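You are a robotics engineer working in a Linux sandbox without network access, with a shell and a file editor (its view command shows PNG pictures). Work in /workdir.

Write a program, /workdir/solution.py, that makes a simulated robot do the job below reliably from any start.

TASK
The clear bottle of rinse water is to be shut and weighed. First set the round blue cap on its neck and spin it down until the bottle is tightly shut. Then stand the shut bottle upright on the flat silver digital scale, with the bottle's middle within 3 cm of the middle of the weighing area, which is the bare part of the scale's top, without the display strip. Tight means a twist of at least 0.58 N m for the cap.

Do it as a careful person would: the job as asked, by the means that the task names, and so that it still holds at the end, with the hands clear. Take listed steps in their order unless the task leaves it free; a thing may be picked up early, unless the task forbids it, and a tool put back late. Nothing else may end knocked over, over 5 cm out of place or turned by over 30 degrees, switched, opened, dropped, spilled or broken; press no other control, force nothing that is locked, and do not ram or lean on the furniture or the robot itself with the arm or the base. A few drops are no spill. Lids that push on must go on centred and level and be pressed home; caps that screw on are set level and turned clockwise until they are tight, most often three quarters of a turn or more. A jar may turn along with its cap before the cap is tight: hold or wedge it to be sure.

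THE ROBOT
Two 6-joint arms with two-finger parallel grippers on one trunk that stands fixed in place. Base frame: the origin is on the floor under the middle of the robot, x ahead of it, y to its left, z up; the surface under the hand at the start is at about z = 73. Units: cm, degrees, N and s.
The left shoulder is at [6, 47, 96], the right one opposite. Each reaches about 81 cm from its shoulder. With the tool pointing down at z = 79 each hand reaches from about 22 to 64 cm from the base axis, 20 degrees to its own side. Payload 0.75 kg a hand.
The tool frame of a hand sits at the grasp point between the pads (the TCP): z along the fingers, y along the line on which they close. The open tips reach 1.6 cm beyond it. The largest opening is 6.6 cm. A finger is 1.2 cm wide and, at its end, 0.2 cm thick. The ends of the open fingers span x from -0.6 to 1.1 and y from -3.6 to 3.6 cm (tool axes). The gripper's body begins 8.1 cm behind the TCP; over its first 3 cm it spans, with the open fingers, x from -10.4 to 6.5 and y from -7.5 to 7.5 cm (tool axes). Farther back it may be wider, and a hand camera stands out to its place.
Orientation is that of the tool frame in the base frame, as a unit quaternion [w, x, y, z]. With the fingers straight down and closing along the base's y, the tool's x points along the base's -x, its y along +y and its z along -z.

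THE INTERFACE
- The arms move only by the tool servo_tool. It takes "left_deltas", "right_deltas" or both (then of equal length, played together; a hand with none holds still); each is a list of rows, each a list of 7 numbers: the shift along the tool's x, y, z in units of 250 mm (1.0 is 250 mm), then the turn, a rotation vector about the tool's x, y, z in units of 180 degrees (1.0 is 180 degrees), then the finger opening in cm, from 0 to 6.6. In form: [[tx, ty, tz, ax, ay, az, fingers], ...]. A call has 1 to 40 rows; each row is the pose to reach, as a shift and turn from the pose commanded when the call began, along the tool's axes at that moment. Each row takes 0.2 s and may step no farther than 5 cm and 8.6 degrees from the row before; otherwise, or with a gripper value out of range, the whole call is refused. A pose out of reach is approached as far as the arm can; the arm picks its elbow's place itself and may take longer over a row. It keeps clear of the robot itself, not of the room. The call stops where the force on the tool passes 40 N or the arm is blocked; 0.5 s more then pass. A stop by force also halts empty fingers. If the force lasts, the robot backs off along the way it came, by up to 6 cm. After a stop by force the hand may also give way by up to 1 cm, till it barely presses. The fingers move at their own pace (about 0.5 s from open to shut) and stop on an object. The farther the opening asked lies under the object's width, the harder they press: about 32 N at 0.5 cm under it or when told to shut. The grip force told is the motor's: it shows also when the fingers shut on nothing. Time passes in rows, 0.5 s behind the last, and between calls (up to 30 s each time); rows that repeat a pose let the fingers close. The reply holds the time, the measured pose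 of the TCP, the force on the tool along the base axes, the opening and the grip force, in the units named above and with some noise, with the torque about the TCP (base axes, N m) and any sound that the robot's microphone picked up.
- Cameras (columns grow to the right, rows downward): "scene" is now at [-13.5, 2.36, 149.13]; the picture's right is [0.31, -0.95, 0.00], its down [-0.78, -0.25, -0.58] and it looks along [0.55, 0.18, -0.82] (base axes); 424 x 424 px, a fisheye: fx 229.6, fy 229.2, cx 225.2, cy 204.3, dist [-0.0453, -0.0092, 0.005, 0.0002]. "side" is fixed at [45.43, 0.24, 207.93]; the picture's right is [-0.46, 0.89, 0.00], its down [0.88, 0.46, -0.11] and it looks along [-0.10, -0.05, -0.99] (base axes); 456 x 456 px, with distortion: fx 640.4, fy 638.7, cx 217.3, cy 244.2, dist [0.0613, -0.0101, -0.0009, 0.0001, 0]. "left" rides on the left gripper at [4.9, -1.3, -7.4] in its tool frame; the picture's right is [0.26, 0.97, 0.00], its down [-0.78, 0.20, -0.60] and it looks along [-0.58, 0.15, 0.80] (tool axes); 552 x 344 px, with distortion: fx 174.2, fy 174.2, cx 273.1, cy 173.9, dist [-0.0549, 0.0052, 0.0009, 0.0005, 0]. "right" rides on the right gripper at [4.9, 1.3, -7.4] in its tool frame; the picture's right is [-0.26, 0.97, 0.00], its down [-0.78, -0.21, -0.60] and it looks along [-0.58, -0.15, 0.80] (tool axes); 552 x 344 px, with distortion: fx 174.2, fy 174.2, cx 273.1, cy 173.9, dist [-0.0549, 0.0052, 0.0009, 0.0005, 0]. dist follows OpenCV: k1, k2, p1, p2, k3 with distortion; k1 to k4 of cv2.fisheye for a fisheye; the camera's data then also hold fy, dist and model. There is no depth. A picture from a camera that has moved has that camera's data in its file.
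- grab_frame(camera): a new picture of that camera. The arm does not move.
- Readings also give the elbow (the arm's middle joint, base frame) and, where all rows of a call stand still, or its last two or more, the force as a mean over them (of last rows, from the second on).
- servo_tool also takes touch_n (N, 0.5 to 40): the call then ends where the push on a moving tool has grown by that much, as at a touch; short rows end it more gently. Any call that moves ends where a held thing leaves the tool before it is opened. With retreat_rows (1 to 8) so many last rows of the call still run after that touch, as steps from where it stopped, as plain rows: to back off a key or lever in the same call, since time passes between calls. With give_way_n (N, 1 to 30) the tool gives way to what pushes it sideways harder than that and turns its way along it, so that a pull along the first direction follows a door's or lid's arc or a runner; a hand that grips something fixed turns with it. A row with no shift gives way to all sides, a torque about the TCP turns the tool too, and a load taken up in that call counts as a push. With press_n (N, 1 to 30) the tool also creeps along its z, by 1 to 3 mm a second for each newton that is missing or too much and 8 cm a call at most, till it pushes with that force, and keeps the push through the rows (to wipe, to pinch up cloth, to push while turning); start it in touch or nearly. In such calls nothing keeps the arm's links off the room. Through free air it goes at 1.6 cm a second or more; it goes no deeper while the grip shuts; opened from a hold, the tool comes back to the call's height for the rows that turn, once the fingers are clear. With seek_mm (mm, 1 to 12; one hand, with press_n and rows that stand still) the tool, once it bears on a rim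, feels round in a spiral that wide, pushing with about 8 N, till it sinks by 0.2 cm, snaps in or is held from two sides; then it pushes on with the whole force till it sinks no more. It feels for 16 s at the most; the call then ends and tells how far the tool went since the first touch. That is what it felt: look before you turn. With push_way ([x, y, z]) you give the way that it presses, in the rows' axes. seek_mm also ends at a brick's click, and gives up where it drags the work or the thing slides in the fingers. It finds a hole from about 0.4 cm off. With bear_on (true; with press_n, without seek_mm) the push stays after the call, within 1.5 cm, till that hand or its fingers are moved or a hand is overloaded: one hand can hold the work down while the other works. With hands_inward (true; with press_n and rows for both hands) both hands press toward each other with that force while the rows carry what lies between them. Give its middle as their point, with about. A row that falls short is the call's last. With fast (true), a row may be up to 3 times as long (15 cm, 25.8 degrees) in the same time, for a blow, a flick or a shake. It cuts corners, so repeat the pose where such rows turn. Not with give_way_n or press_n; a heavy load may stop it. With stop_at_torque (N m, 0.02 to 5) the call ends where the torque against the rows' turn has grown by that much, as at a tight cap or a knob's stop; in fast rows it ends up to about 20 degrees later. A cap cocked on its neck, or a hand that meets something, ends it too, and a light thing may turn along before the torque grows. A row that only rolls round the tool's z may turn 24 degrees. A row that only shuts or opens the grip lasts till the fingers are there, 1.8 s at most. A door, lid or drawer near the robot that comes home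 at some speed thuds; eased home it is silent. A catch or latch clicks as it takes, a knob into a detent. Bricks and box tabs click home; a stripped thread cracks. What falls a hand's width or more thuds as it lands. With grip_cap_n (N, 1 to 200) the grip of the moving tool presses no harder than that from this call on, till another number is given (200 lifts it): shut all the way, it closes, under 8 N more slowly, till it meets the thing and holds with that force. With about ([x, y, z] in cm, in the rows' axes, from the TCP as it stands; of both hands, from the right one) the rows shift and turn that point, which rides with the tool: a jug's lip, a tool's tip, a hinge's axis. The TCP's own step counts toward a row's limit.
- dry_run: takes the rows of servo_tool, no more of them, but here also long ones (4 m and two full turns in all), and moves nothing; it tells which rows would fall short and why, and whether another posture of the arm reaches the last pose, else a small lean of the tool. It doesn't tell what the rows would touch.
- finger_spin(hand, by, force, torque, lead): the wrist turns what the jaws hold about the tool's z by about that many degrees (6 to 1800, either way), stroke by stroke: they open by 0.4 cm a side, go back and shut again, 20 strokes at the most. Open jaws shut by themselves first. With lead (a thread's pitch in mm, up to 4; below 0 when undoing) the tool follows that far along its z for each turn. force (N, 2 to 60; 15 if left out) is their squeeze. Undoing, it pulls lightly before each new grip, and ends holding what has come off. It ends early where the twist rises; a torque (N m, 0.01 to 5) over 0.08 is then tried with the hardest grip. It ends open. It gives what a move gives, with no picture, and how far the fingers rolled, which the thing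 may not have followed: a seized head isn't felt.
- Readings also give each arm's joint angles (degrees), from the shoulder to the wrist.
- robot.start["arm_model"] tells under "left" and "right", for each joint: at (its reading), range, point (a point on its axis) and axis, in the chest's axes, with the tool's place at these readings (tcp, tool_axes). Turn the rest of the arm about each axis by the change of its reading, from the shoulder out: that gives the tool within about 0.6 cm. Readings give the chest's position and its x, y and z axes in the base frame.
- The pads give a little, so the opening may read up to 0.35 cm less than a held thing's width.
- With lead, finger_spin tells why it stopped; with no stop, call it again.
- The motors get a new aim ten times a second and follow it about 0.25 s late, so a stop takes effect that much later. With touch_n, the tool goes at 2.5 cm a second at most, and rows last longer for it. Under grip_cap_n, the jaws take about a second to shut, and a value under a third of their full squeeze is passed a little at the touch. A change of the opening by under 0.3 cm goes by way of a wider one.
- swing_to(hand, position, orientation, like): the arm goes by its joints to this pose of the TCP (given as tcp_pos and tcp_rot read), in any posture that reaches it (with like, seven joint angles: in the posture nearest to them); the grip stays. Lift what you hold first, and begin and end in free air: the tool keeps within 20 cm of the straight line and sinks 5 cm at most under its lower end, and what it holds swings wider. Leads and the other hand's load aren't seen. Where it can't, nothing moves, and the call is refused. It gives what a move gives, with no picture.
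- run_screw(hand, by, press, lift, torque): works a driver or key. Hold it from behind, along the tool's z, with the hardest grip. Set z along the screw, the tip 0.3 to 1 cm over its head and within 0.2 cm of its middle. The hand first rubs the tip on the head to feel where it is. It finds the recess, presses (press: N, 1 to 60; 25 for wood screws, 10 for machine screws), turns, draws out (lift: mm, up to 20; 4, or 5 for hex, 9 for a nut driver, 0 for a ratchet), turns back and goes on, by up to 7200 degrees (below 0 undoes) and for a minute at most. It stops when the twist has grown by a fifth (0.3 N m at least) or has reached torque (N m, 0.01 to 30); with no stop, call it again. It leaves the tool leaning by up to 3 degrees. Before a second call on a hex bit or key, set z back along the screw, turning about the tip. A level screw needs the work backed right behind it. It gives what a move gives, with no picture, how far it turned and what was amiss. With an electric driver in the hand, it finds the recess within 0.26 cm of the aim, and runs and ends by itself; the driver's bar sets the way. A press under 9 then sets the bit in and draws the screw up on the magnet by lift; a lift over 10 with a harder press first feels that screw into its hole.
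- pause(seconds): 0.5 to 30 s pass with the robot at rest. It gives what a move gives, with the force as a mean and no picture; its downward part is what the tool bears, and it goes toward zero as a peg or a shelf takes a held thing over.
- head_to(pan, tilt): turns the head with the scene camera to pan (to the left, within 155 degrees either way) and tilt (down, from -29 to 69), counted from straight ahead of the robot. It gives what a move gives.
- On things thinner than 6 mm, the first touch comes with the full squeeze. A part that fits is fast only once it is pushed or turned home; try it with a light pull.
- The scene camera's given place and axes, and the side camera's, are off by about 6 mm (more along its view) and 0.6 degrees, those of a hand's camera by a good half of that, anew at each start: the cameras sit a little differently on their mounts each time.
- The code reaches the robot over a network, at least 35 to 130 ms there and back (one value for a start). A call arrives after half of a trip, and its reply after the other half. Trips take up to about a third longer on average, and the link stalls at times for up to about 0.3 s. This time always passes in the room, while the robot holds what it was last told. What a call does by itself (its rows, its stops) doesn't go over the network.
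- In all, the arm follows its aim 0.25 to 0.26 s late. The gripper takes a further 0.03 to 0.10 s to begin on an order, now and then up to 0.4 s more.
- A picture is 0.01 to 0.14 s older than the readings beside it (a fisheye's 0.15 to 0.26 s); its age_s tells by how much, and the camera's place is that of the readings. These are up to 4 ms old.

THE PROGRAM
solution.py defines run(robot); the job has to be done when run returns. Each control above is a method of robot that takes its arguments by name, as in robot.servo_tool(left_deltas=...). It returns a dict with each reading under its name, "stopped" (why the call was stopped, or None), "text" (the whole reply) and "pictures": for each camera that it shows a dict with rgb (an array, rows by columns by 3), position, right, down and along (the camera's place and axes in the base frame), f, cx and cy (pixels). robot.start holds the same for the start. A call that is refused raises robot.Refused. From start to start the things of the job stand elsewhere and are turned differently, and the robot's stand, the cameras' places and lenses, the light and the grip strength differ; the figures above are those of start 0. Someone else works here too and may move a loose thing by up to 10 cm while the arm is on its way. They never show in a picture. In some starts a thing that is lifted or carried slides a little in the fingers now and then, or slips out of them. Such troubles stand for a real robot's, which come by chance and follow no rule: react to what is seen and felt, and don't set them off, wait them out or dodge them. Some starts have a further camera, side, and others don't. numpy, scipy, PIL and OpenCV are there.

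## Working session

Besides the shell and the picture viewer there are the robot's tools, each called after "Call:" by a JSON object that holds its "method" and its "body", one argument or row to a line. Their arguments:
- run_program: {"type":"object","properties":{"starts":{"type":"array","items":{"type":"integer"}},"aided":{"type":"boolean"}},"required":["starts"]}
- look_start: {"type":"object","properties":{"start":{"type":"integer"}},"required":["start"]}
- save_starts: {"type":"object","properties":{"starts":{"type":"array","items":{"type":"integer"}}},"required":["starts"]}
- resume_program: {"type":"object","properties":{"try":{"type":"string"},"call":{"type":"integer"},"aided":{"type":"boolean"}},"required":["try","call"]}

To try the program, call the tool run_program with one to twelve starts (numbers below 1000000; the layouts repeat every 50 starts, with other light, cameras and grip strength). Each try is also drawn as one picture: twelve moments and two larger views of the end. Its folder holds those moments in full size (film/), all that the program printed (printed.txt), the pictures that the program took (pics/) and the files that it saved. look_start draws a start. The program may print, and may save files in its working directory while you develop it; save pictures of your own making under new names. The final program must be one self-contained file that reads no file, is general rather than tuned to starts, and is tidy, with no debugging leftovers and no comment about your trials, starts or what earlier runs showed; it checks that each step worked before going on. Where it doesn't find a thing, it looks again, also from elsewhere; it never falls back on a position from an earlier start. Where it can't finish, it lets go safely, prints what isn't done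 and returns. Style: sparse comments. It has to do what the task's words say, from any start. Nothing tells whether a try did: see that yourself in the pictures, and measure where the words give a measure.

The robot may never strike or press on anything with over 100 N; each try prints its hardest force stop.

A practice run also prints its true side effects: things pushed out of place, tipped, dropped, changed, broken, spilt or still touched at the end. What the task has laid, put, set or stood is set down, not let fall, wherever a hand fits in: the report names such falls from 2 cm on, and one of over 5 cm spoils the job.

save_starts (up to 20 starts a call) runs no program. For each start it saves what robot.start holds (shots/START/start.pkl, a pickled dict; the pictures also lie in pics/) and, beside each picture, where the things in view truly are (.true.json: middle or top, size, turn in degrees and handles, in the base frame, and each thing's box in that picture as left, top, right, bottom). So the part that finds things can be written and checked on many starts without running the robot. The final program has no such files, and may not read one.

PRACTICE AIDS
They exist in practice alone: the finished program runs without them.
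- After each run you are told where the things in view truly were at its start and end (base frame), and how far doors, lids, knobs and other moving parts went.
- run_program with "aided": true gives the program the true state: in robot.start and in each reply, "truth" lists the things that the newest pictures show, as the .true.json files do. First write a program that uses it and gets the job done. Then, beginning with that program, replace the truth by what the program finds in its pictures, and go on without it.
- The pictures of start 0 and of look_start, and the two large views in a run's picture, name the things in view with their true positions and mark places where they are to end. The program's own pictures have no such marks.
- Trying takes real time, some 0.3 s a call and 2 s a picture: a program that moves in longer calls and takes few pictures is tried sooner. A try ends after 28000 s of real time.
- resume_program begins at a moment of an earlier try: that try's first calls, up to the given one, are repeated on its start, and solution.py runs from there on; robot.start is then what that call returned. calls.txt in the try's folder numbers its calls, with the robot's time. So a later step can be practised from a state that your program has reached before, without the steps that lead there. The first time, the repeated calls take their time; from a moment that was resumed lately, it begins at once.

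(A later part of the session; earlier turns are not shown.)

Call:
{"method": "run_program", "body": {
  "starts": [13,21,23,24,25,26,29,31,34,36,38,39],
  "aided": true
}}

```text
start 13: the program ran to its end; ended at 226 s after 144 calls; force stops 0; side effects: none; picture: runs/022_start13/film.png
truly, at the start (base frame, cm): lab bottle middle [27.0, 2.4, 79.8], turned 169.0 degrees; digital scale pan top [39.3, -25.3, 74.8], turned -90.0 degrees; cap middle [34.0, 13.0, 74.3], turned -90.0 degrees; digital scale middle [37.5, -25.3, 73.9], turned -90.0 degrees; digital scale tare button middle [28.9, -30.8, 74.9], slid to -0.0 (shut 0.0, open 0.2); glass tube middle [55.0, -15.1, 78.8], turned -90.0 degrees; glass tube middle [55.0, -7.9, 78.8], turned -90.0 degrees; glass tube middle [70.3, -6.8, 101.0], turned -90.0 degrees; glass tube middle [70.5, -17.8, 95.5], turned -90.0 degrees; glass tube middle [70.5, -15.0, 95.5], turned -90.0 degrees; glass tube middle [70.5, -20.7, 95.5], turned -90.0 degrees; glass tube middle [70.3, -4.0, 101.0], turned -90.0 degrees; glass tube middle [70.5, -23.5, 95.5], turned -90.0 degrees; blue tube stand middle [55.0, -15.3, 75.5], turned -90.0 degrees; glass tube middle [70.5, -26.4, 95.5], turned -90.0 degrees; glass tube middle [70.3, -1.1, 101.0], turned -90.0 degrees
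truly, at the end (base frame, cm): lab bottle middle [39.2, -25.0, 81.6], turned 136.0 degrees; digital scale pan top [39.3, -25.3, 74.8], turned -90.0 degrees; cap middle [39.2, -25.0, 87.7], turned -151.0 degrees; digital scale tare button middle [28.9, -30.8, 74.9], slid to -0.0 (shut 0.0, open 0.2); digital scale middle [37.5, -25.3, 73.9], turned -90.0 degrees; reject pot middle [56.5, -39.3, 77.3], turned -90.0 degrees; pipette comb middle [55.0, 54.0, 81.5], turned -90.0 degrees; reset button middle [55.0, -55.0, 79.8], slid to -0.0 (shut 0.0, open 0.4); glass tube middle [55.0, -15.1, 78.8], turned -90.0 degrees; lint-free wipe middle [57.5, 28.7, 73.1], its own corners [[50.2, 36.6, 73.1], [49.8, 21.8, 73.2], [64.5, 21.1, 73.1], [64.9, 35.8, 73.1]], 100% lying open; glass tube middle [70.5, -32.0, 95.5], turned -90.0 degrees; glass tube middle [70.5, -29.2, 95.5], turned -90.0 degrees; glass tube middle [70.5, -26.4, 95.5], turned -90.0 degrees; blue tube stand middle [55.0, -15.3, 75.5], turned -90.0 degrees; glass tube middle [70.5, -23.5, 95.5], turned -90.0 degrees; feed button middle [55.0, -61.0, 79.8], slid to -0.0 (shut 0.0, open 0.4)
truly, parts that move: digital scale tare button slides from 0 (shut) to 2 (open) mm: -0 at the start, -0 to -0 on the way, -0 at the end; main switch turns from 0 (shut) to 90 (open) degrees: 90 at the start, 90 to 90 on the way, 90 at the end; middle left machine door turns from 0 (shut) to 100 (open) degrees: 0 at the start, 0 to 0 on the way, 0 at the end; far left machine door turns from 0 (shut) to 100 (open) degrees: 0 at the start, 0 to 0 on the way, 0 at the end; reset button slides from 0 (shut) to 4 (open) mm: -0 at the start, -0 to -0 on the way, -0 at the end; feed button slides from 0 (shut) to 4 (open) mm: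 -0 at the start, -0 to -0 on the way, -0 at the end

start 21: the program ran to its end; ended at 269 s after 174 calls; force stops 0; side effects: none; picture: runs/022_start21/film.png
truly, at the start (base frame, cm): lab bottle middle [41.8, -3.4, 79.8], turned -103.0 degrees; digital scale pan top [44.3, -26.6, 74.8], turned -90.0 degrees; cap middle [39.0, 13.0, 74.3], turned -90.0 degrees; digital scale middle [42.5, -26.6, 73.9], turned -90.0 degrees; digital scale tare button middle [33.9, -32.1, 74.9], slid to -0.0 (shut 0.0, open 0.2); glass tube middle [60.0, -16.4, 78.8], turned -90.0 degrees; glass tube middle [60.0, -9.2, 78.8], turned -90.0 degrees; hex key middle [59.0, 4.4, 73.2], turned -70.0 degrees; blue tube stand middle [60.0, -16.6, 75.5], turned -90.0 degrees; glass tube middle [75.5, -17.8, 95.5], turned -90.0 degrees; glass tube middle [75.5, -20.7, 95.5], turned -90.0 degrees; glass tube middle [75.5, -15.0, 95.5], turned -90.0 degrees; glass tube middle [75.5, -23.5, 95.5], turned -90.0 degrees; glass tube middle [75.5, -26.4, 95.5], turned -90.0 degrees; glass tube middle [75.3, -6.8, 101.0], turned -90.0 degrees; glass tube middle [75.5, -29.2, 95.5], turned -90.0 degrees
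truly, at the end (base frame, cm): lab bottle middle [44.0, -26.7, 81.6], turned -131.0 degrees; digital scale pan top [44.3, -26.6, 74.8], turned -90.0 degrees; cap middle [44.0, -26.7, 87.7], turned -115.0 degrees; digital scale tare button middle [33.9, -32.1, 74.9], slid to -0.0 (shut 0.0, open 0.2); digital scale middle [42.5, -26.6, 73.9], turned -90.0 degrees; reject pot middle [61.5, -40.6, 77.3], turned -90.0 degrees; pipette comb middle [60.0, 54.0, 81.5], turned -90.0 degrees; glass tube middle [60.0, -16.4, 78.8], turned -90.0 degrees; lint-free wipe middle [62.5, 28.7, 73.1], its own corners [[55.2, 36.6, 73.1], [54.8, 21.8, 73.2], [69.5, 21.1, 73.1], [69.9, 35.8, 73.1]], 100% lying open; blue tube stand middle [60.0, -16.6, 75.5], turned -90.0 degrees; feed button middle [60.0, -61.0, 79.8], slid to -0.0 (shut 0.0, open 0.4); glass tube middle [75.5, -32.0, 95.5], turned -90.0 degrees; glass tube middle [75.5, -29.2, 95.5], turned -90.0 degrees; glass tube middle [75.5, -26.4, 95.5], turned -90.0 degrees; glass tube middle [60.0, -9.2, 78.8], turned -90.0 degrees; main switch middle [68.2, -55.5, 80.4], turned to 90.0 degrees (shut 0.0, open 90.0)
truly, parts that move: digital scale tare button slides from 0 (shut) to 2 (open) mm: -0 at the start, -0 to -0 on the way, -0 at the end; middle left machine door turns from 0 (shut) to 100 (open) degrees: 0 at the start, 0 to 0 on the way, 0 at the end; far left machine door turns from 0 (shut) to 100 (open) degrees: 0 at the start, 0 to 0 on the way, 0 at the end; main switch turns from 0 (shut) to 90 (open) degrees: 90 at the start, 90 to 90 on the way, 90 at the end; reset button slides from 0 (shut) to 4 (open) mm: -0 at the start, -0 to -0 on the way, -0 at the end; feed button slides from 0 (shut) to 4 (open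) mm: -0 at the start, -0 to -0 on the way, -0 at the end
the right arm stopped in row 2 (right hand): the held thing left the tool; the commanded pose is now the measured one

start 23: the program ran to its end; ended at 228 s after 146 calls; force stops 0; side effects: none; picture: runs/022_start23/film.png
truly, at the start (base frame, cm): lab bottle middle [45.8, -0.3, 79.8], turned -55.0 degrees; digital scale pan top [49.3, -27.1, 74.8], turned -90.0 degrees; cap middle [44.0, 13.0, 74.3], turned -90.0 degrees; digital scale tare button middle [38.9, -32.6, 74.9], slid to -0.0 (shut 0.0, open 0.2); digital scale middle [47.5, -27.1, 73.9], turned -90.0 degrees; hex key middle [64.0, 3.9, 73.2], turned -70.0 degrees
truly, at the end (base frame, cm): lab bottle middle [49.5, -27.0, 81.6], turned -79.0 degrees; digital scale pan top [49.3, -27.1, 74.8], turned -90.0 degrees; cap middle [49.5, -27.0, 87.7], turned -122.0 degrees; digital scale tare button middle [38.9, -32.6, 74.9], slid to -0.0 (shut 0.0, open 0.2); digital scale middle [47.5, -27.1, 73.9], turned -90.0 degrees; reject pot middle [66.5, -41.1, 77.3], turned -90.0 degrees; pipette comb middle [65.0, 54.0, 81.5], turned -90.0 degrees; reset button middle [65.0, -55.0, 79.8], slid to -0.0 (shut 0.0, open 0.4); glass tube middle [65.0, -16.9, 78.8], turned -90.0 degrees; lint-free wipe middle [67.5, 28.7, 73.1], its own corners [[60.2, 36.6, 73.1], [59.8, 21.8, 73.2], [74.5, 21.1, 73.1], [74.9, 35.8, 73.1]], 100% lying open; blue tube stand middle [65.0, -17.1, 75.5], turned -90.0 degrees; glass tube middle [65.0, -9.7, 78.8], turned -90.0 degrees; glass tube middle [80.5, -32.0, 95.5], turned -90.0 degrees; glass tube middle [80.5, -29.2, 95.5], turned -90.0 degrees; glass tube middle [80.5,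 -26.4, 95.5], turned -90.0 degrees; glass tube middle [80.5, -23.5, 95.5], turned -90.0 degrees
truly, parts that move: digital scale tare button slides from 0 (shut) to 2 (open) mm: -0 at the start, -0 to -0 on the way, -0 at the end; main switch turns from 0 (shut) to 90 (open) degrees: 90 at the start, 90 to 90 on the way, 90 at the end; swap button slides from 0 (shut) to 4 (open) mm: -0 at the start, -0 to -0 on the way, -0 at the end; middle left machine door turns from 0 (shut) to 100 (open) degrees: 0 at the start, 0 to 0 on the way, 0 at the end; far left machine door turns from 0 (shut) to 100 (open) degrees: 0 at the start, 0 to 0 on the way, 0 at the end; reset button slides from 0 (shut) to 4 (open) mm: -0 at the start, -0 to -0 on the way, -0 at the end; feed button slides from 0 (shut) to 4 (open) mm: -0 at the start, -0 to -0 on the way, -0 at the end

start 24: the program ran to its end; ended at 238 s after 148 calls; force stops 0; side effects: none; picture: runs/022_start24/film.png
truly, at the start (base frame, cm): lab bottle middle [48.7, 7.4, 79.8], turned -13.0 degrees; digital scale pan top [45.8, -16.0, 74.8], turned -90.0 degrees; cap middle [34.0, 18.0, 74.3], turned -90.0 degrees; glass tube middle [70.3, 15.2, 101.0], turned -90.0 degrees; glass tube middle [70.3, 12.4, 101.0], turned -90.0 degrees; glass tube middle [70.3, 9.5, 101.0], turned -90.0 degrees; glass tube middle [70.3, 6.7, 101.0], turned -90.0 degrees; digital scale tare button middle [35.4, -21.5, 74.9], slid to -0.0 (shut 0.0, open 0.2); hex key middle [60.5, 15.0, 73.2], turned -70.0 degrees; glass tube middle [70.3, 3.9, 101.0], turned -90.0 degrees; glass tube middle [61.5, 1.4, 78.8], turned -90.0 degrees; lint-free wipe middle [57.5, 33.7, 73.1], its own corners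 [[50.2, 41.6, 73.1], [49.8, 26.8, 73.2], [64.5, 26.1, 73.1], [64.9, 40.8, 73.1]], 100% lying open; glass tube middle [70.3, 1.0, 101.0], turned -90.0 degrees; digital scale middle [44.0, -16.0, 73.9], turned -90.0 degrees; glass tube middle [70.3, -1.8, 101.0], turned -90.0 degrees; glass tube middle [61.5, -5.8, 78.8], turned -90.0 degrees
truly, at the end (base frame, cm): lab bottle middle [45.6, -16.6, 81.6], turned -26.0 degrees; digital scale pan top [45.8, -16.0, 74.8], turned -90.0 degrees; cap middle [45.6, -16.6, 87.7], turned -111.0 degrees; digital scale tare button middle [35.4, -21.5, 74.9], slid to -0.0 (shut 0.0, open 0.2); reset button middle [55.0, -50.0, 79.8], slid to -0.0 (shut 0.0, open 0.4); digital scale middle [44.0, -16.0, 73.9], turned -90.0 degrees; feed button middle [55.0, -56.0, 79.8], slid to -0.0 (shut 0.0, open 0.4); lint-free wipe middle [57.5, 33.7, 73.1], its own corners [[50.2, 41.6, 73.1], [49.8, 26.8, 73.2], [64.5, 26.1, 73.1], [64.9, 40.8, 73.1]], 100% lying open; reject pot middle [63.0, -30.0, 77.3], turned -90.0 degrees; pipette comb middle [55.0, 59.0, 81.5], turned -90.0 degrees; glass tube middle [70.5, -27.0, 95.5], turned -90.0 degrees; glass tube middle [70.5, -24.2, 95.5], turned -90.0 degrees; swap button middle [55.0, -62.0, 79.8], slid to -0.0 (shut 0.0, open 0.4); glass tube middle [70.5, -21.4, 95.5], turned -90.0 degrees; glass tube middle [73.5, -27.0, 95.5], turned -90.0 degrees; glass tube middle [70.5, -18.5, 95.5], turned -90.0 degrees
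truly, parts that move: digital scale tare button slides from 0 (shut) to 2 (open) mm: -0 at the start, -0 to -0 on the way, -0 at the end; main switch turns from 0 (shut) to 90 (open) degrees: 90 at the start, 90 to 90 on the way, 90 at the end; far left machine door turns from 0 (shut) to 100 (open) degrees: 0 at the start, 0 to 0 on the way, 0 at the end; reset button slides from 0 (shut) to 4 (open) mm: -0 at the start, -0 to -0 on the way, -0 at the end; feed button slides from 0 (shut) to 4 (open) mm: -0 at the start, -0 to -0 on the way, -0 at the end; swap button slides from 0 (shut) to 4 (open) mm: -0 at the start, -0 to -0 on the way, -0 at the end

start 25: the program ran to its end; ended at 248 s after 146 calls; force stops 0; side effects: none; picture: runs/022_start25/film.png
truly, at the start (base frame, cm): lab bottle middle [52.8, 2.1, 79.8], turned 56.0 degrees; digital scale pan top [46.6, -26.0, 74.8], turned -90.0 degrees; cap middle [39.0, 8.0, 74.3], turned -90.0 degrees; digital scale tare button middle [36.2, -31.5, 74.9], slid to -0.0 (shut 0.0, open 0.2); digital scale middle [44.8, -26.0, 73.9], turned -90.0 degrees; hex key middle [61.3, 5.0, 73.2], turned -70.0 degrees; glass tube middle [62.3, -8.6, 78.8], turned -90.0 degrees; glass tube middle [75.3, 5.2, 101.0], turned -90.0 degrees; lint-free wipe middle [62.5, 23.7, 73.1], its own corners [[55.2, 31.6, 73.1], [54.8, 16.8, 73.2], [69.5, 16.1, 73.1], [69.9, 30.8, 73.1]], 100% lying open; glass tube middle [75.3, 2.4, 101.0], turned -90.0 degrees; glass tube middle [62.3, -15.8, 78.8], turned -90.0 degrees; glass tube middle [75.3, -0.5, 101.0], turned -90.0 degrees; glass tube middle [75.3, -3.3, 101.0], turned -90.0 degrees; glass tube middle [75.3, -11.8, 101.0], turned -90.0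 degrees
truly, at the end (base frame, cm): lab bottle middle [46.4, -26.1, 81.6], turned 43.0 degrees; digital scale pan top [46.6, -26.0, 74.8], turned -90.0 degrees; cap middle [46.4, -26.1, 87.7], turned -172.0 degrees; digital scale tare button middle [36.2, -31.5, 74.9], slid to -0.0 (shut 0.0, open 0.2); digital scale middle [44.8, -26.0, 73.9], turned -90.0 degrees; pipette comb middle [60.0, 49.0, 81.5], turned -90.0 degrees; reject pot middle [63.8, -40.0, 77.3], turned -90.0 degrees; glass tube middle [62.3, -15.8, 78.8], turned -90.0 degrees; lint-free wipe middle [62.5, 23.7, 73.1], its own corners [[55.2, 31.6, 73.1], [54.8, 16.8, 73.2], [69.5, 16.1, 73.1], [69.9, 30.8, 73.1]], 100% lying open; glass tube middle [75.5, -37.0, 95.5], turned -90.0 degrees; glass tube middle [75.5, -34.2, 95.5], turned -90.0 degrees; glass tube middle [75.5, -31.4, 95.5], turned -90.0 degrees; glass tube middle [75.5, -28.5, 95.5], turned -90.0 degrees; blue tube stand middle [62.3, -16.0, 75.5], turned -90.0 degrees; glass tube middle [75.5, -25.7, 95.5], turned -90.0 degrees; glass tube middle [75.5, -22.8, 95.5], turned -90.0 degrees
truly, parts that move: digital scale tare button slides from 0 (shut) to 2 (open) mm: -0 at the start, -0 to -0 on the way, -0 at the end; middle left machine door turns from 0 (shut) to 100 (open) degrees: 0 at the start, 0 to 0 on the way, 0 at the end; far left machine door turns from 0 (shut) to 100 (open) degrees: 0 at the start, 0 to 0 on the way, 0 at the end; reset button slides from 0 (shut) to 4 (open) mm: -0 at the start, -0 to -0 on the way, -0 at the end

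start 26: the program ran to its end; ended at 240 s after 147 calls; force stops 0; side effects: none; picture: runs/022_start26/film.png
truly, at the start (base frame, cm): lab bottle middle [34.9, -1.9, 79.8], turned 35.0 degrees; digital scale pan top [44.3, -30.3, 74.8], turned -90.0 degrees; cap middle [39.0, 13.0, 74.3], turned -90.0 degrees; digital scale middle [42.5, -30.3, 73.9], turned -90.0 degrees; digital scale tare button middle [33.9, -35.8, 74.9], slid to -0.0 (shut 0.0, open 0.2); glass tube middle [60.0, -20.1, 78.8], turned -90.0 degrees; glass tube middle [60.0, -12.9, 78.8], turned -90.0 degrees; blue tube stand middle [60.0, -20.3, 75.5], turned -90.0 degrees; hex key middle [59.0, 0.7, 73.2], turned -70.0 degrees; glass tube middle [75.5, -20.7, 95.5], turned -90.0 degrees; glass tube middle [75.5, -17.8, 95.5], turned -90.0 degrees; glass tube middle [75.5, -15.0, 95.5], turned -90.0 degrees; glass tube middle [75.5, -23.5, 95.5], turned -90.0 degrees; glass tube middle [75.5, -26.4, 95.5], turned -90.0 degrees; glass tube middle [75.5, -29.2, 95.5], turned -90.0 degrees; glass tube middle [75.3, -6.8, 101.0], turned -90.0 degrees
truly, at the end (base frame, cm): lab bottle middle [43.9, -30.0, 81.6], turned 1.0 degrees; digital scale pan top [44.3, -30.3, 74.8], turned -90.0 degrees; cap middle [43.9, -30.0, 87.7], turned -123.0 degrees; digital scale tare button middle [33.9, -35.8, 74.9], slid to -0.0 (shut 0.0, open 0.2); digital scale middle [42.5, -30.3, 73.9], turned -90.0 degrees; reject pot middle [61.5, -44.3, 77.3], turned -90.0 degrees; glass tube middle [60.0, -20.1, 78.8], turned -90.0 degrees; pipette comb middle [60.0, 54.0, 81.5], turned -90.0 degrees; blue tube stand middle [60.0, -20.3, 75.5], turned -90.0 degrees; lint-free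 wipe middle [62.5, 28.7, 73.1], its own corners [[55.2, 36.6, 73.1], [54.8, 21.8, 73.2], [69.5, 21.1, 73.1], [69.9, 35.8, 73.1]], 100% lying open; glass tube middle [60.0, -12.9, 78.8], turned -90.0 degrees; glass tube middle [75.5, -32.0, 95.5], turned -90.0 degrees; glass tube middle [75.5, -29.2, 95.5], turned -90.0 degrees; glass tube middle [75.5, -26.4, 95.5], turned -90.0 degrees; main switch middle [68.2, -55.5, 80.4], turned to 90.0 degrees (shut 0.0, open 90.0); glass tube middle [75.5, -23.5, 95.5], turned -90.0 degrees
truly, parts that move: digital scale tare button slides from 0 (shut) to 2 (open) mm: -0 at the start, -0 to -0 on the way, -0 at the end; main switch turns from 0 (shut) to 90 (open) degrees: 90 at the start, 90 to 90 on the way, 90 at the end; middle left machine door turns from 0 (shut) to 100 (open) degrees: 0 at the start, 0 to 0 on the way, 0 at the end; far left machine door turns from 0 (shut) to 100 (open) degrees: 0 at the start, 0 to 0 on the way, 0 at the end; reset button slides from 0 (shut) to 4 (open) mm: -0 at the start, -0 to -0 on the way, -0 at the end; feed button slides from 0 (shut) to 4 (open) mm: -0 at the start, -0 to -0 on the way, -0 at the end

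start 29: the program ran to its end; ended at 238 s after 148 calls; force stops 0; side effects: none; picture: runs/022_start29/film.png
truly, at the start (base frame, cm): lab bottle middle [46.4, 3.6, 79.8], turned 89.0 degrees; digital scale pan top [39.1, -21.0, 74.8], turned -90.0 degrees; digital scale middle [37.3, -21.0, 73.9], turned -90.0 degrees; digital scale tare button middle [28.7, -26.5, 74.9], slid to -0.0 (shut 0.0, open 0.2); glass tube middle [54.8, -10.8, 78.8], turned -90.0 degrees; glass tube middle [54.8, -3.6, 78.8], turned -90.0 degrees; blue tube stand middle [54.8, -11.0, 75.5], turned -90.0 degrees; cap middle [39.0, 13.0, 74.3], turned -90.0 degrees; reject pot middle [56.3, -35.0, 77.3], turned -90.0 degrees; hex key middle [53.8, 10.0, 73.2], turned -70.0 degrees; glass tube middle [75.5, -17.8, 95.5], turned -90.0 degrees; glass tube middle [75.5, -20.7, 95.5], turned -90.0 degrees; glass tube middle [75.5, -15.0, 95.5], turned -90.0 degrees; glass tube middle [75.5, -23.5, 95.5], turned -90.0 degrees; glass tube middle [75.5, -26.4, 95.5], turned -90.0 degrees; glass tube middle [75.3, -6.8, 101.0], turned -90.0 degrees
truly, at the end (base frame, cm): lab bottle middle [39.0, -20.9, 81.6], turned 73.0 degrees; digital scale pan top [39.1, -21.0, 74.8], turned -90.0 degrees; cap middle [39.0, -20.9, 87.7], turned -151.0 degrees; digital scale tare button middle [28.7, -26.5, 74.9], slid to -0.0 (shut 0.0, open 0.2); digital scale middle [37.3, -21.0, 73.9], turned -90.0 degrees; reject pot middle [56.3, -35.0, 77.3], turned -90.0 degrees; pipette comb middle [60.0, 54.0, 81.5], turned -90.0 degrees; glass tube middle [54.8, -10.8, 78.8], turned -90.0 degrees; lint-free wipe middle [62.5, 28.7, 73.1], its own corners [[55.2, 36.6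, 73.1], [54.8, 21.8, 73.2], [69.5, 21.1, 73.1], [69.9, 35.8, 73.1]], 100% lying open; blue tube stand middle [54.8, -11.0, 75.5], turned -90.0 degrees; feed button middle [60.0, -61.0, 79.8], slid to -0.0 (shut 0.0, open 0.4); glass tube middle [75.5, -32.0, 95.5], turned -90.0 degrees; glass tube middle [75.5, -29.2, 95.5], turned -90.0 degrees; glass tube middle [75.5, -26.4, 95.5], turned -90.0 degrees; hex key middle [53.8, 10.0, 73.2], turned -70.0 degrees; main switch middle [68.2, -55.5, 80.4], turned to 90.0 degrees (shut 0.0, open 90.0)
truly, parts that move: digital scale tare button slides from 0 (shut) to 2 (open) mm: -0 at the start, -0 to -0 on the way, -0 at the end; main switch turns from 0 (shut) to 90 (open) degrees: 90 at the start, 90 to 90 on the way, 90 at the end; middle left machine door turns from 0 (shut) to 100 (open) degrees: 0 at the start, 0 to 0 on the way, 0 at the end; far left machine door turns from 0 (shut) to 100 (open) degrees: 0 at the start, 0 to 0 on the way, 0 at the end; reset button slides from 0 (shut) to 4 (open) mm: -0 at the start, -0 to -0 on the way, -0 at the end; feed button slides from 0 (shut) to 4 (open) mm: -0 at the start, -0 to -0 on the way, -0 at the end

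start 31: the program ran to its end; ended at 229 s after 146 calls; force stops 0; side effects: none; picture: runs/022_start31/film.png
truly, at the start (base frame, cm): lab bottle middle [34.1, -3.0, 79.8], turned 149.0 degrees; digital scale pan top [44.3, -23.4, 74.8], turned -90.0 degrees; digital scale middle [42.5, -23.4, 73.9], turned -90.0 degrees; digital scale tare button middle [33.9, -28.9, 74.9], slid to -0.0 (shut 0.0, open 0.2); cap middle [39.0, 18.0, 74.3], turned -90.0 degrees; glass tube middle [60.0, -13.2, 78.8], turned -90.0 degrees; glass tube middle [60.0, -6.0, 78.8], turned -90.0 degrees; blue tube stand middle [60.0, -13.4, 75.5], turned -90.0 degrees; reject pot middle [61.5, -37.4, 77.3], turned -90.0 degrees; glass tube middle [75.5, -18.5, 95.5], turned -90.0 degrees; glass tube middle [75.5, -15.7, 95.5], turned -90.0 degrees; glass tube middle [75.5, -21.4, 95.5], turned -90.0 degrees; glass tube middle [75.5, -12.8, 95.5], turned -90.0 degrees; glass tube middle [75.5, -24.2, 95.5], turned -90.0 degrees; glass tube middle [75.5, -10.0, 95.5], turned -90.0 degrees; glass tube middle [75.5, -27.0, 95.5], turned -90.0 degrees
truly, at the end (base frame, cm): lab bottle middle [43.5, -23.6, 81.6], turned 124.0 degrees; digital scale pan top [44.3, -23.4, 74.8], turned -90.0 degrees; cap middle [43.5, -23.6, 87.7], turned -130.0 degrees; digital scale tare button middle [33.9, -28.9, 74.9], slid to -0.0 (shut 0.0, open 0.2); digital scale middle [42.5, -23.4, 73.9], turned -90.0 degrees; reset button middle [60.0, -50.0, 79.8], slid to -0.0 (shut 0.0, open 0.4); reject pot middle [61.5, -37.4, 77.3], turned -90.0 degrees; lint-free wipe middle [62.5, 33.7, 73.1], its own corners [[55.2, 41.6, 73.1], [54.8, 26.8, 73.2], [69.5, 26.1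, 73.1], [69.9, 40.8, 73.1]], 100% lying open; pipette comb middle [60.0, 59.0, 81.5], turned -90.0 degrees; glass tube middle [60.0, -13.2, 78.8], turned -90.0 degrees; swap button middle [60.0, -62.0, 79.8], slid to -0.0 (shut 0.0, open 0.4); glass tube middle [75.5, -27.0, 95.5], turned -90.0 degrees; blue tube stand middle [60.0, -13.4, 75.5], turned -90.0 degrees; glass tube middle [75.5, -24.2, 95.5], turned -90.0 degrees; glass tube middle [75.5, -21.4, 95.5], turned -90.0 degrees; glass tube middle [60.0, -6.0, 78.8], turned -90.0 degrees
truly, parts that move: digital scale tare button slides from 0 (shut) to 2 (open) mm: -0 at the start, -0 to -0 on the way, -0 at the end; reset button slides from 0 (shut) to 4 (open) mm: -0 at the start, -0 to -0 on the way, -0 at the end; feed button slides from 0 (shut) to 4 (open) mm: -0 at the start, -0 to -0 on the way, -0 at the end; main switch turns from 0 (shut) to 90 (open) degrees: 90 at the start, 90 to 90 on the way, 90 at the end; middle left machine door turns from 0 (shut) to 100 (open) degrees: 0 at the start, 0 to 0 on the way, 0 at the end; far left machine door turns from 0 (shut) to 100 (open) degrees: 0 at the start, 0 to 0 on the way, 0 at the end; swap button slides from 0 (shut) to 4 (open) mm: -0 at the start, -0 to -0 on the way, -0 at the end

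start 34: the program ran to its end; ended at 259 s after 168 calls; force stops 0; side effects: none; picture: runs/022_start34/film.png
truly, at the start (base frame, cm): lab bottle middle [55.6, -4.6, 79.8], turned 53.0 degrees; digital scale pan top [49.3, -24.2, 74.8], turned -90.0 degrees; digital scale tare button middle [38.9, -29.7, 74.9], slid to -0.0 (shut 0.0, open 0.2); digital scale middle [47.5, -24.2, 73.9], turned -90.0 degrees; cap middle [44.0, 13.0, 74.3], turned -90.0 degrees; glass tube middle [65.0, -14.0, 78.8], turned -90.0 degrees; glass tube middle [65.0, -6.8, 78.8], turned -90.0 degrees; blue tube stand middle [65.0, -14.2, 75.5], turned -90.0 degrees
truly, at the end (base frame, cm): lab bottle middle [49.2, -24.1, 81.6], turned 43.0 degrees; digital scale pan top [49.3, -24.2, 74.8], turned -90.0 degrees; cap middle [49.2, -24.1, 87.7], turned -171.0 degrees; digital scale tare button middle [38.9, -29.7, 74.9], slid to -0.0 (shut 0.0, open 0.2); digital scale middle [47.5, -24.2, 73.9], turned -90.0 degrees; reject pot middle [66.5, -38.2, 77.3], turned -90.0 degrees; pipette comb middle [65.0, 54.0, 81.5], turned -90.0 degrees; reset button middle [65.0, -55.0, 79.8], slid to -0.0 (shut 0.0, open 0.4); glass tube middle [65.0, -14.0, 78.8], turned -90.0 degrees; lint-free wipe middle [67.5, 28.7, 73.1], its own corners [[60.2, 36.6, 73.1], [59.8, 21.8, 73.2], [74.5, 21.1, 73.1], [74.9, 35.8, 73.1]], 100% lying open; blue tube stand middle [65.0, -14.2, 75.5], turned -90.0 degrees; glass tube middle [80.5, -32.0, 95.5], turned -90.0 degrees; glass tube middle [80.5, -29.2, 95.5], turned -90.0 degrees; glass tube middle [65.0, -6.8, 78.8], turned -90.0 degrees; glass tube middle [80.5, -26.4, 95.5], turned -90.0 degrees; glass tube middle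 [80.5, -23.5, 95.5], turned -90.0 degrees
truly, parts that move: digital scale tare button slides from 0 (shut) to 2 (open) mm: -0 at the start, -0 to -0 on the way, -0 at the end; reset button slides from 0 (shut) to 4 (open) mm: -0 at the start, -0 to -0 on the way, -0 at the end; main switch turns from 0 (shut) to 90 (open) degrees: 90 at the start, 90 to 90 on the way, 90 at the end; middle left machine door turns from 0 (shut) to 100 (open) degrees: 0 at the start, 0 to 0 on the way, 0 at the end; far left machine door turns from 0 (shut) to 100 (open) degrees: 0 at the start, 0 to 0 on the way, 0 at the end; feed button slides from 0 (shut) to 4 (open) mm: -0 at the start, -0 to -0 on the way, -0 at the end

start 36: the program ran to its end; ended at 232 s after 145 calls; force stops 0; side effects: none; picture: runs/022_start36/film.png
truly, at the start (base frame, cm): lab bottle middle [44.4, -4.4, 79.8], turned -148.0 degrees; digital scale pan top [44.3, -31.6, 74.8], turned -90.0 degrees; cap middle [39.0, 13.0, 74.3], turned -90.0 degrees; digital scale middle [42.5, -31.6, 73.9], turned -90.0 degrees; digital scale tare button middle [33.9, -37.1, 74.9], slid to -0.0 (shut 0.0, open 0.2); glass tube middle [60.0, -21.4, 78.8], turned -90.0 degrees; glass tube middle [60.0, -14.2, 78.8], turned -90.0 degrees
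truly, at the end (base frame, cm): lab bottle middle [44.1, -31.8, 81.6], turned -175.0 degrees; digital scale pan top [44.3, -31.6, 74.8], turned -90.0 degrees; cap middle [44.1, -31.8, 87.7], turned -129.0 degrees; digital scale tare button middle [33.9, -37.1, 74.9], slid to -0.0 (shut 0.0, open 0.2); digital scale middle [42.5, -31.6, 73.9], turned -90.0 degrees; glass tube middle [60.0, -21.4, 78.8], turned -90.0 degrees; reject pot middle [61.5, -45.3, 77.3], turned -90.0 degrees; pipette comb middle [60.0, 54.0, 81.5], turned -90.0 degrees; blue tube stand middle [60.0, -21.6, 75.5], turned -90.0 degrees; glass tube middle [60.0, -14.2, 78.8], turned -90.0 degrees; lint-free wipe middle [62.5, 28.7, 73.1], its own corners [[55.2, 36.6, 73.1], [54.8, 21.8, 73.2], [69.5, 21.1, 73.1], [69.9, 35.8, 73.1]], 100% lying open; feed button middle [60.0, -61.0, 79.8], slid to -0.0 (shut 0.0, open 0.4); glass tube middle [75.5, -32.0, 95.5], turned -90.0 degrees; glass tube middle [75.5, -29.2, 95.5], turned -90.0 degrees; glass tube middle [75.5, -26.4, 95.5], turned -90.0 degrees; main switch middle [68.2, -55.5, 80.4], turned to 90.0 degrees (shut 0.0, open 90.0)
truly, parts that move: digital scale tare button slides from 0 (shut) to 2 (open) mm: -0 at the start, -0 to -0 on the way, -0 at the end; main switch turns from 0 (shut) to 90 (open) degrees: 90 at the start, 90 to 90 on the way, 90 at the end; middle left machine door turns from 0 (shut) to 100 (open) degrees: 0 at the start, 0 to 0 on the way, 0 at the end; far left machine door turns from 0 (shut) to 100 (open) degrees: 0 at the start, 0 to 0 on the way, 0 at the end; reset button slides from 0 (shut) to 4 (open) mm: -0 at the start, -0 to -0 on the way, -0 at the end; feed button slides from 0 (shut) to 4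 (open) mm: -0 at the start, -0 to -0 on the way, -0 at the end

start 38: the program ran to its end; ended at 240 s after 165 calls; force stops 0; side effects: none; picture: runs/022_start38/film.png
truly, at the start (base frame, cm): lab bottle middle [52.7, 1.9, 79.8], turned 28.0 degrees; digital scale pan top [49.3, -17.8, 74.8], turned -90.0 degrees; cap middle [44.0, 13.0, 74.3], turned -90.0 degrees; digital scale tare button middle [38.9, -23.3, 74.9], slid to -0.0 (shut 0.0, open 0.2); hex key middle [64.0, 13.2, 73.2], turned -70.0 degrees; glass tube middle [65.0, -0.4, 78.8], turned -90.0 degrees; digital scale middle [47.5, -17.8, 73.9], turned -90.0 degrees; lint-free wipe middle [67.5, 28.7, 73.1], its own corners [[60.2, 36.6, 73.1], [59.8, 21.9, 73.2], [74.5, 21.1, 73.1], [74.9, 35.8, 73.1]], 100% lying open; glass tube middle [65.0, -7.6, 78.8], turned -90.0 degrees; glass tube middle [80.3, 10.2, 101.0], turned -90.0 degrees; glass tube middle [80.3, 7.4, 101.0], turned -90.0 degrees
truly, at the end (base frame, cm): lab bottle middle [48.8, -17.8, 81.6], turned 18.0 degrees; digital scale pan top [49.3, -17.8, 74.8], turned -90.0 degrees; cap middle [48.8, -17.8, 87.7], turned 120.0 degrees; digital scale tare button middle [38.9, -23.3, 74.9], slid to -0.0 (shut 0.0, open 0.2); digital scale middle [47.5, -17.8, 73.9], turned -90.0 degrees; reject pot middle [66.5, -31.8, 77.3], turned -90.0 degrees; pipette comb middle [65.0, 54.0, 81.5], turned -90.0 degrees; lint-free wipe middle [67.5, 28.7, 73.1], its own corners [[60.2, 36.6, 73.1], [59.8, 21.9, 73.2], [74.5, 21.1, 73.1], [74.9, 35.8, 73.1]], 100% lying open; glass tube middle [80.5, -32.0, 95.5], turned -90.0 degrees; glass tube middle [65.0, -7.6, 78.8], turned -90.0 degrees; glass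 tube middle [80.5, -29.2, 95.5], turned -90.0 degrees; glass tube middle [80.5, -26.3, 95.5], turned -90.0 degrees; hex key middle [64.0, 13.2, 73.2], turned -70.0 degrees; glass tube middle [80.5, -23.5, 95.5], turned -90.0 degrees; blue tube stand middle [65.0, -7.8, 75.5], turned -90.0 degrees; glass tube middle [80.5, -20.7, 95.5], turned -90.0 degrees
truly, parts that move: digital scale tare button slides from 0 (shut) to 2 (open) mm: -0 at the start, -0 to -0 on the way, -0 at the end; middle left machine door turns from 0 (shut) to 100 (open) degrees: 0 at the start, 0 to 0 on the way, 0 at the end; far left machine door turns from 0 (shut) to 100 (open) degrees: 0 at the start, 0 to 0 on the way, 0 at the end; main switch turns from 0 (shut) to 90 (open) degrees: 90 at the start, 90 to 90 on the way, 90 at the end; reset button slides from 0 (shut) to 4 (open) mm: -0 at the start, -0 to -0 on the way, -0 at the end; feed button slides from 0 (shut) to 4 (open) mm: -0 at the start, -0 to -0 on the way, -0 at the end

start 39: the program ran to its end; ended at 238 s after 146 calls; force stops 0; side effects: none; picture: runs/022_start39/film.png
truly, at the start (base frame, cm): lab bottle middle [42.0, -5.8, 79.8], turned 110.0 degrees; digital scale pan top [39.3, -31.3, 74.8], turned -90.0 degrees; glass tube middle [70.5, -31.3, 95.5], turned -90.0 degrees; glass tube middle [70.5, -34.2, 95.5], turned -90.0 degrees; glass tube middle [70.5, -28.5, 95.5], turned -90.0 degrees; glass tube middle [70.5, -37.0, 95.5], turned -90.0 degrees; glass tube middle [70.5, -25.7, 95.5], turned -90.0 degrees; glass tube middle [55.0, -21.1, 78.8], turned -90.0 degrees; glass tube middle [70.5, -22.8, 95.5], turned -90.0 degrees; glass tube middle [70.5, -20.0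, 95.5], turned -90.0 degrees; digital scale middle [37.5, -31.3, 73.9], turned -90.0 degrees; glass tube middle [73.5, -31.3, 95.5], turned -90.0 degrees; glass tube middle [73.6, -34.2, 95.5], turned -90.0 degrees; glass tube middle [73.5, -28.5, 95.5], turned -90.0 degrees; glass tube middle [73.6, -37.0, 95.5], turned -90.0 degrees; glass tube middle [73.6, -25.7, 95.5], turned -90.0 degrees
truly, at the end (base frame, cm): lab bottle middle [39.6, -31.2, 81.6], turned 87.0 degrees; digital scale pan top [39.3, -31.3, 74.8], turned -90.0 degrees; cap middle [39.6, -31.2, 87.7], turned -139.0 degrees; digital scale middle [37.5, -31.3, 73.9], turned -90.0 degrees; digital scale tare button middle [28.9, -36.8, 74.9], slid to -0.0 (shut 0.0, open 0.2); pipette comb middle [55.0, 49.0, 81.5], turned -90.0 degrees; glass tube middle [55.0, -21.1, 78.8], turned -90.0 degrees; reject pot middle [56.5, -45.3, 77.3], turned -90.0 degrees; blue tube stand middle [55.0, -21.3, 75.5], turned -90.0 degrees; glass tube middle [70.5, -34.2, 95.5], turned -90.0 degrees; glass tube middle [70.5, -37.0, 95.5], turned -90.0 degrees; glass tube middle [55.0, -13.9, 78.8], turned -90.0 degrees; glass tube middle [70.5, -31.3, 95.5], turned -90.0 degrees; glass tube middle [70.5, -28.5, 95.5], turned -90.0 degrees; glass tube middle [70.5, -25.7, 95.5], turned -90.0 degrees; lint-free wipe middle [57.5, 23.7, 73.1], its own corners [[50.2, 31.6, 73.1], [49.8, 16.9, 73.2], [64.5, 16.1, 73.1], [64.9, 30.8, 73.1]], 100% lying open
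truly, parts that move: digital scale tare button slides from 0 (shut) to 2 (open) mm: -0 at the start, -0 to -0 on the way, -0 at the end; reset button slides from 0 (shut) to 4 (open) mm: -0 at the start, -0 to -0 on the way, -0 at the end; far left machine door turns from 0 (shut) to 100 (open) degrees: 0 at the start, 0 to 0 on the way, 0 at the end
```

```bash
cd /workdir; python3 rep.py 022
```

```text
== 022_start13 hold 6.57 30.4; on 86.41; 430.2 [0. 0.62 0.74 0.99 1.01] rw 6.57 off centre [0.32 -0.53 12.9] [0.43 0.09 12.9]
== 022_start21 SLIP#32; 
   !!  #32 t47.8 r [35.22 4.76 88.8] j6 -4.9 F [ the right arm stopped in row 2 (right hand): the held thing left the tool; the commanded pose is now t ['T[40.7, 29.9, 76.9] y-71.0 t1 T[36.1, 5.4, 79.8] y-98.0 t0']
   ; hold 6.57 29.2; on 86.29; 426.5 [0. 0.53 0.57 0.72 0.84 0.95 1.] rw 6.55 off centre [-0.45 -0.13 12.9] [0.11 -0.32 12.9]
== 022_start23 hold 6.56 28.5; tilt 7.48; on 86.85; 415.4 [0. 0.64 0.75 0.95 1.06] rw 6.56 off centre [-0.15 0.62 12.9] [0.41 -0.03 12.9]
== 022_start24 hold 6.57 32.2; on 86.4; 411.3 [0. 0.57 0.66 0.78 0.91 1.01] rw 6.54; slid -0.46 0.99 off centre [-0.64 -0.33 12.9] [0.42 -0.64 12.9]
== 022_start25 hold 6.57 32.7; on 86.39; 427.9 [0. 0.48 0.65 0.73 0.86 0.96 0.93] rw 6.55 off centre [-0.14 0.47 12.9] [0.23 -0.28 12.9]
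== 022_start26 hold 6.55 31.9; on 86.42; 411.2 [0. 0.51 0.61 0.79 0.89 0.98] rw 6.55 off centre [-1.07 0.27 12.9] [-0.16 -0.06 12.9]
== 022_start29 MISS open #9; hold 6.52 31.2; on 86.61; 414.8 [0. 0.53 0.7 0.83 0.96 1.07] rw 6.52 off centre [-0.09 -0.51 12.9] [0.14 0.02 12.9]
== 022_start31 hold 6.55 29.8; on 86.35; 429.6 [0. 0.5 0.6 0.74 0.85 0.99 1.09] rw 6.53 off centre [-1.97 0.62 12.9] [-0.29 -0.37 12.9]
== 022_start34 hold 6.58 29.6; tilt -10.55; on 87.13; 493.5 [0. 0.58 0.66 0.64 0.75 0.77 0.79 0.98 1.04] rw 6.55 off centre [0.88 -0.98 12.9] [0.23 0.03 12.9]
== 022_start36 hold 6.56 26.7; on 86.36; 413.8 [0. 0.81 0.86 0.98 1.12] rw 6.56; SWING#140 off centre [-1.28 0.2 12.9] [0.29 -0.4 12.9]
== 022_start38 hold 6.55 32.7; on 86.44; 522.3 [0. 0.56 0.67 0.81 0.94 1.15] rw 6.55; slid -0.66 0.81; slid -0.71 0.81; slid -0.62 0.84; slid -0.68 0.78 off centre [-0.73 0.18 12.9] [-0.08 -0.05 12.9]
== 022_start39 hold 6.55 32.1; on 86.52; 424.9 [0. 0.43 0.59 0.69 0.81 1. 1.03] rw 6.54 off centre [0.06 -1.16 12.9] [0.42 -0.27 12.9]
```

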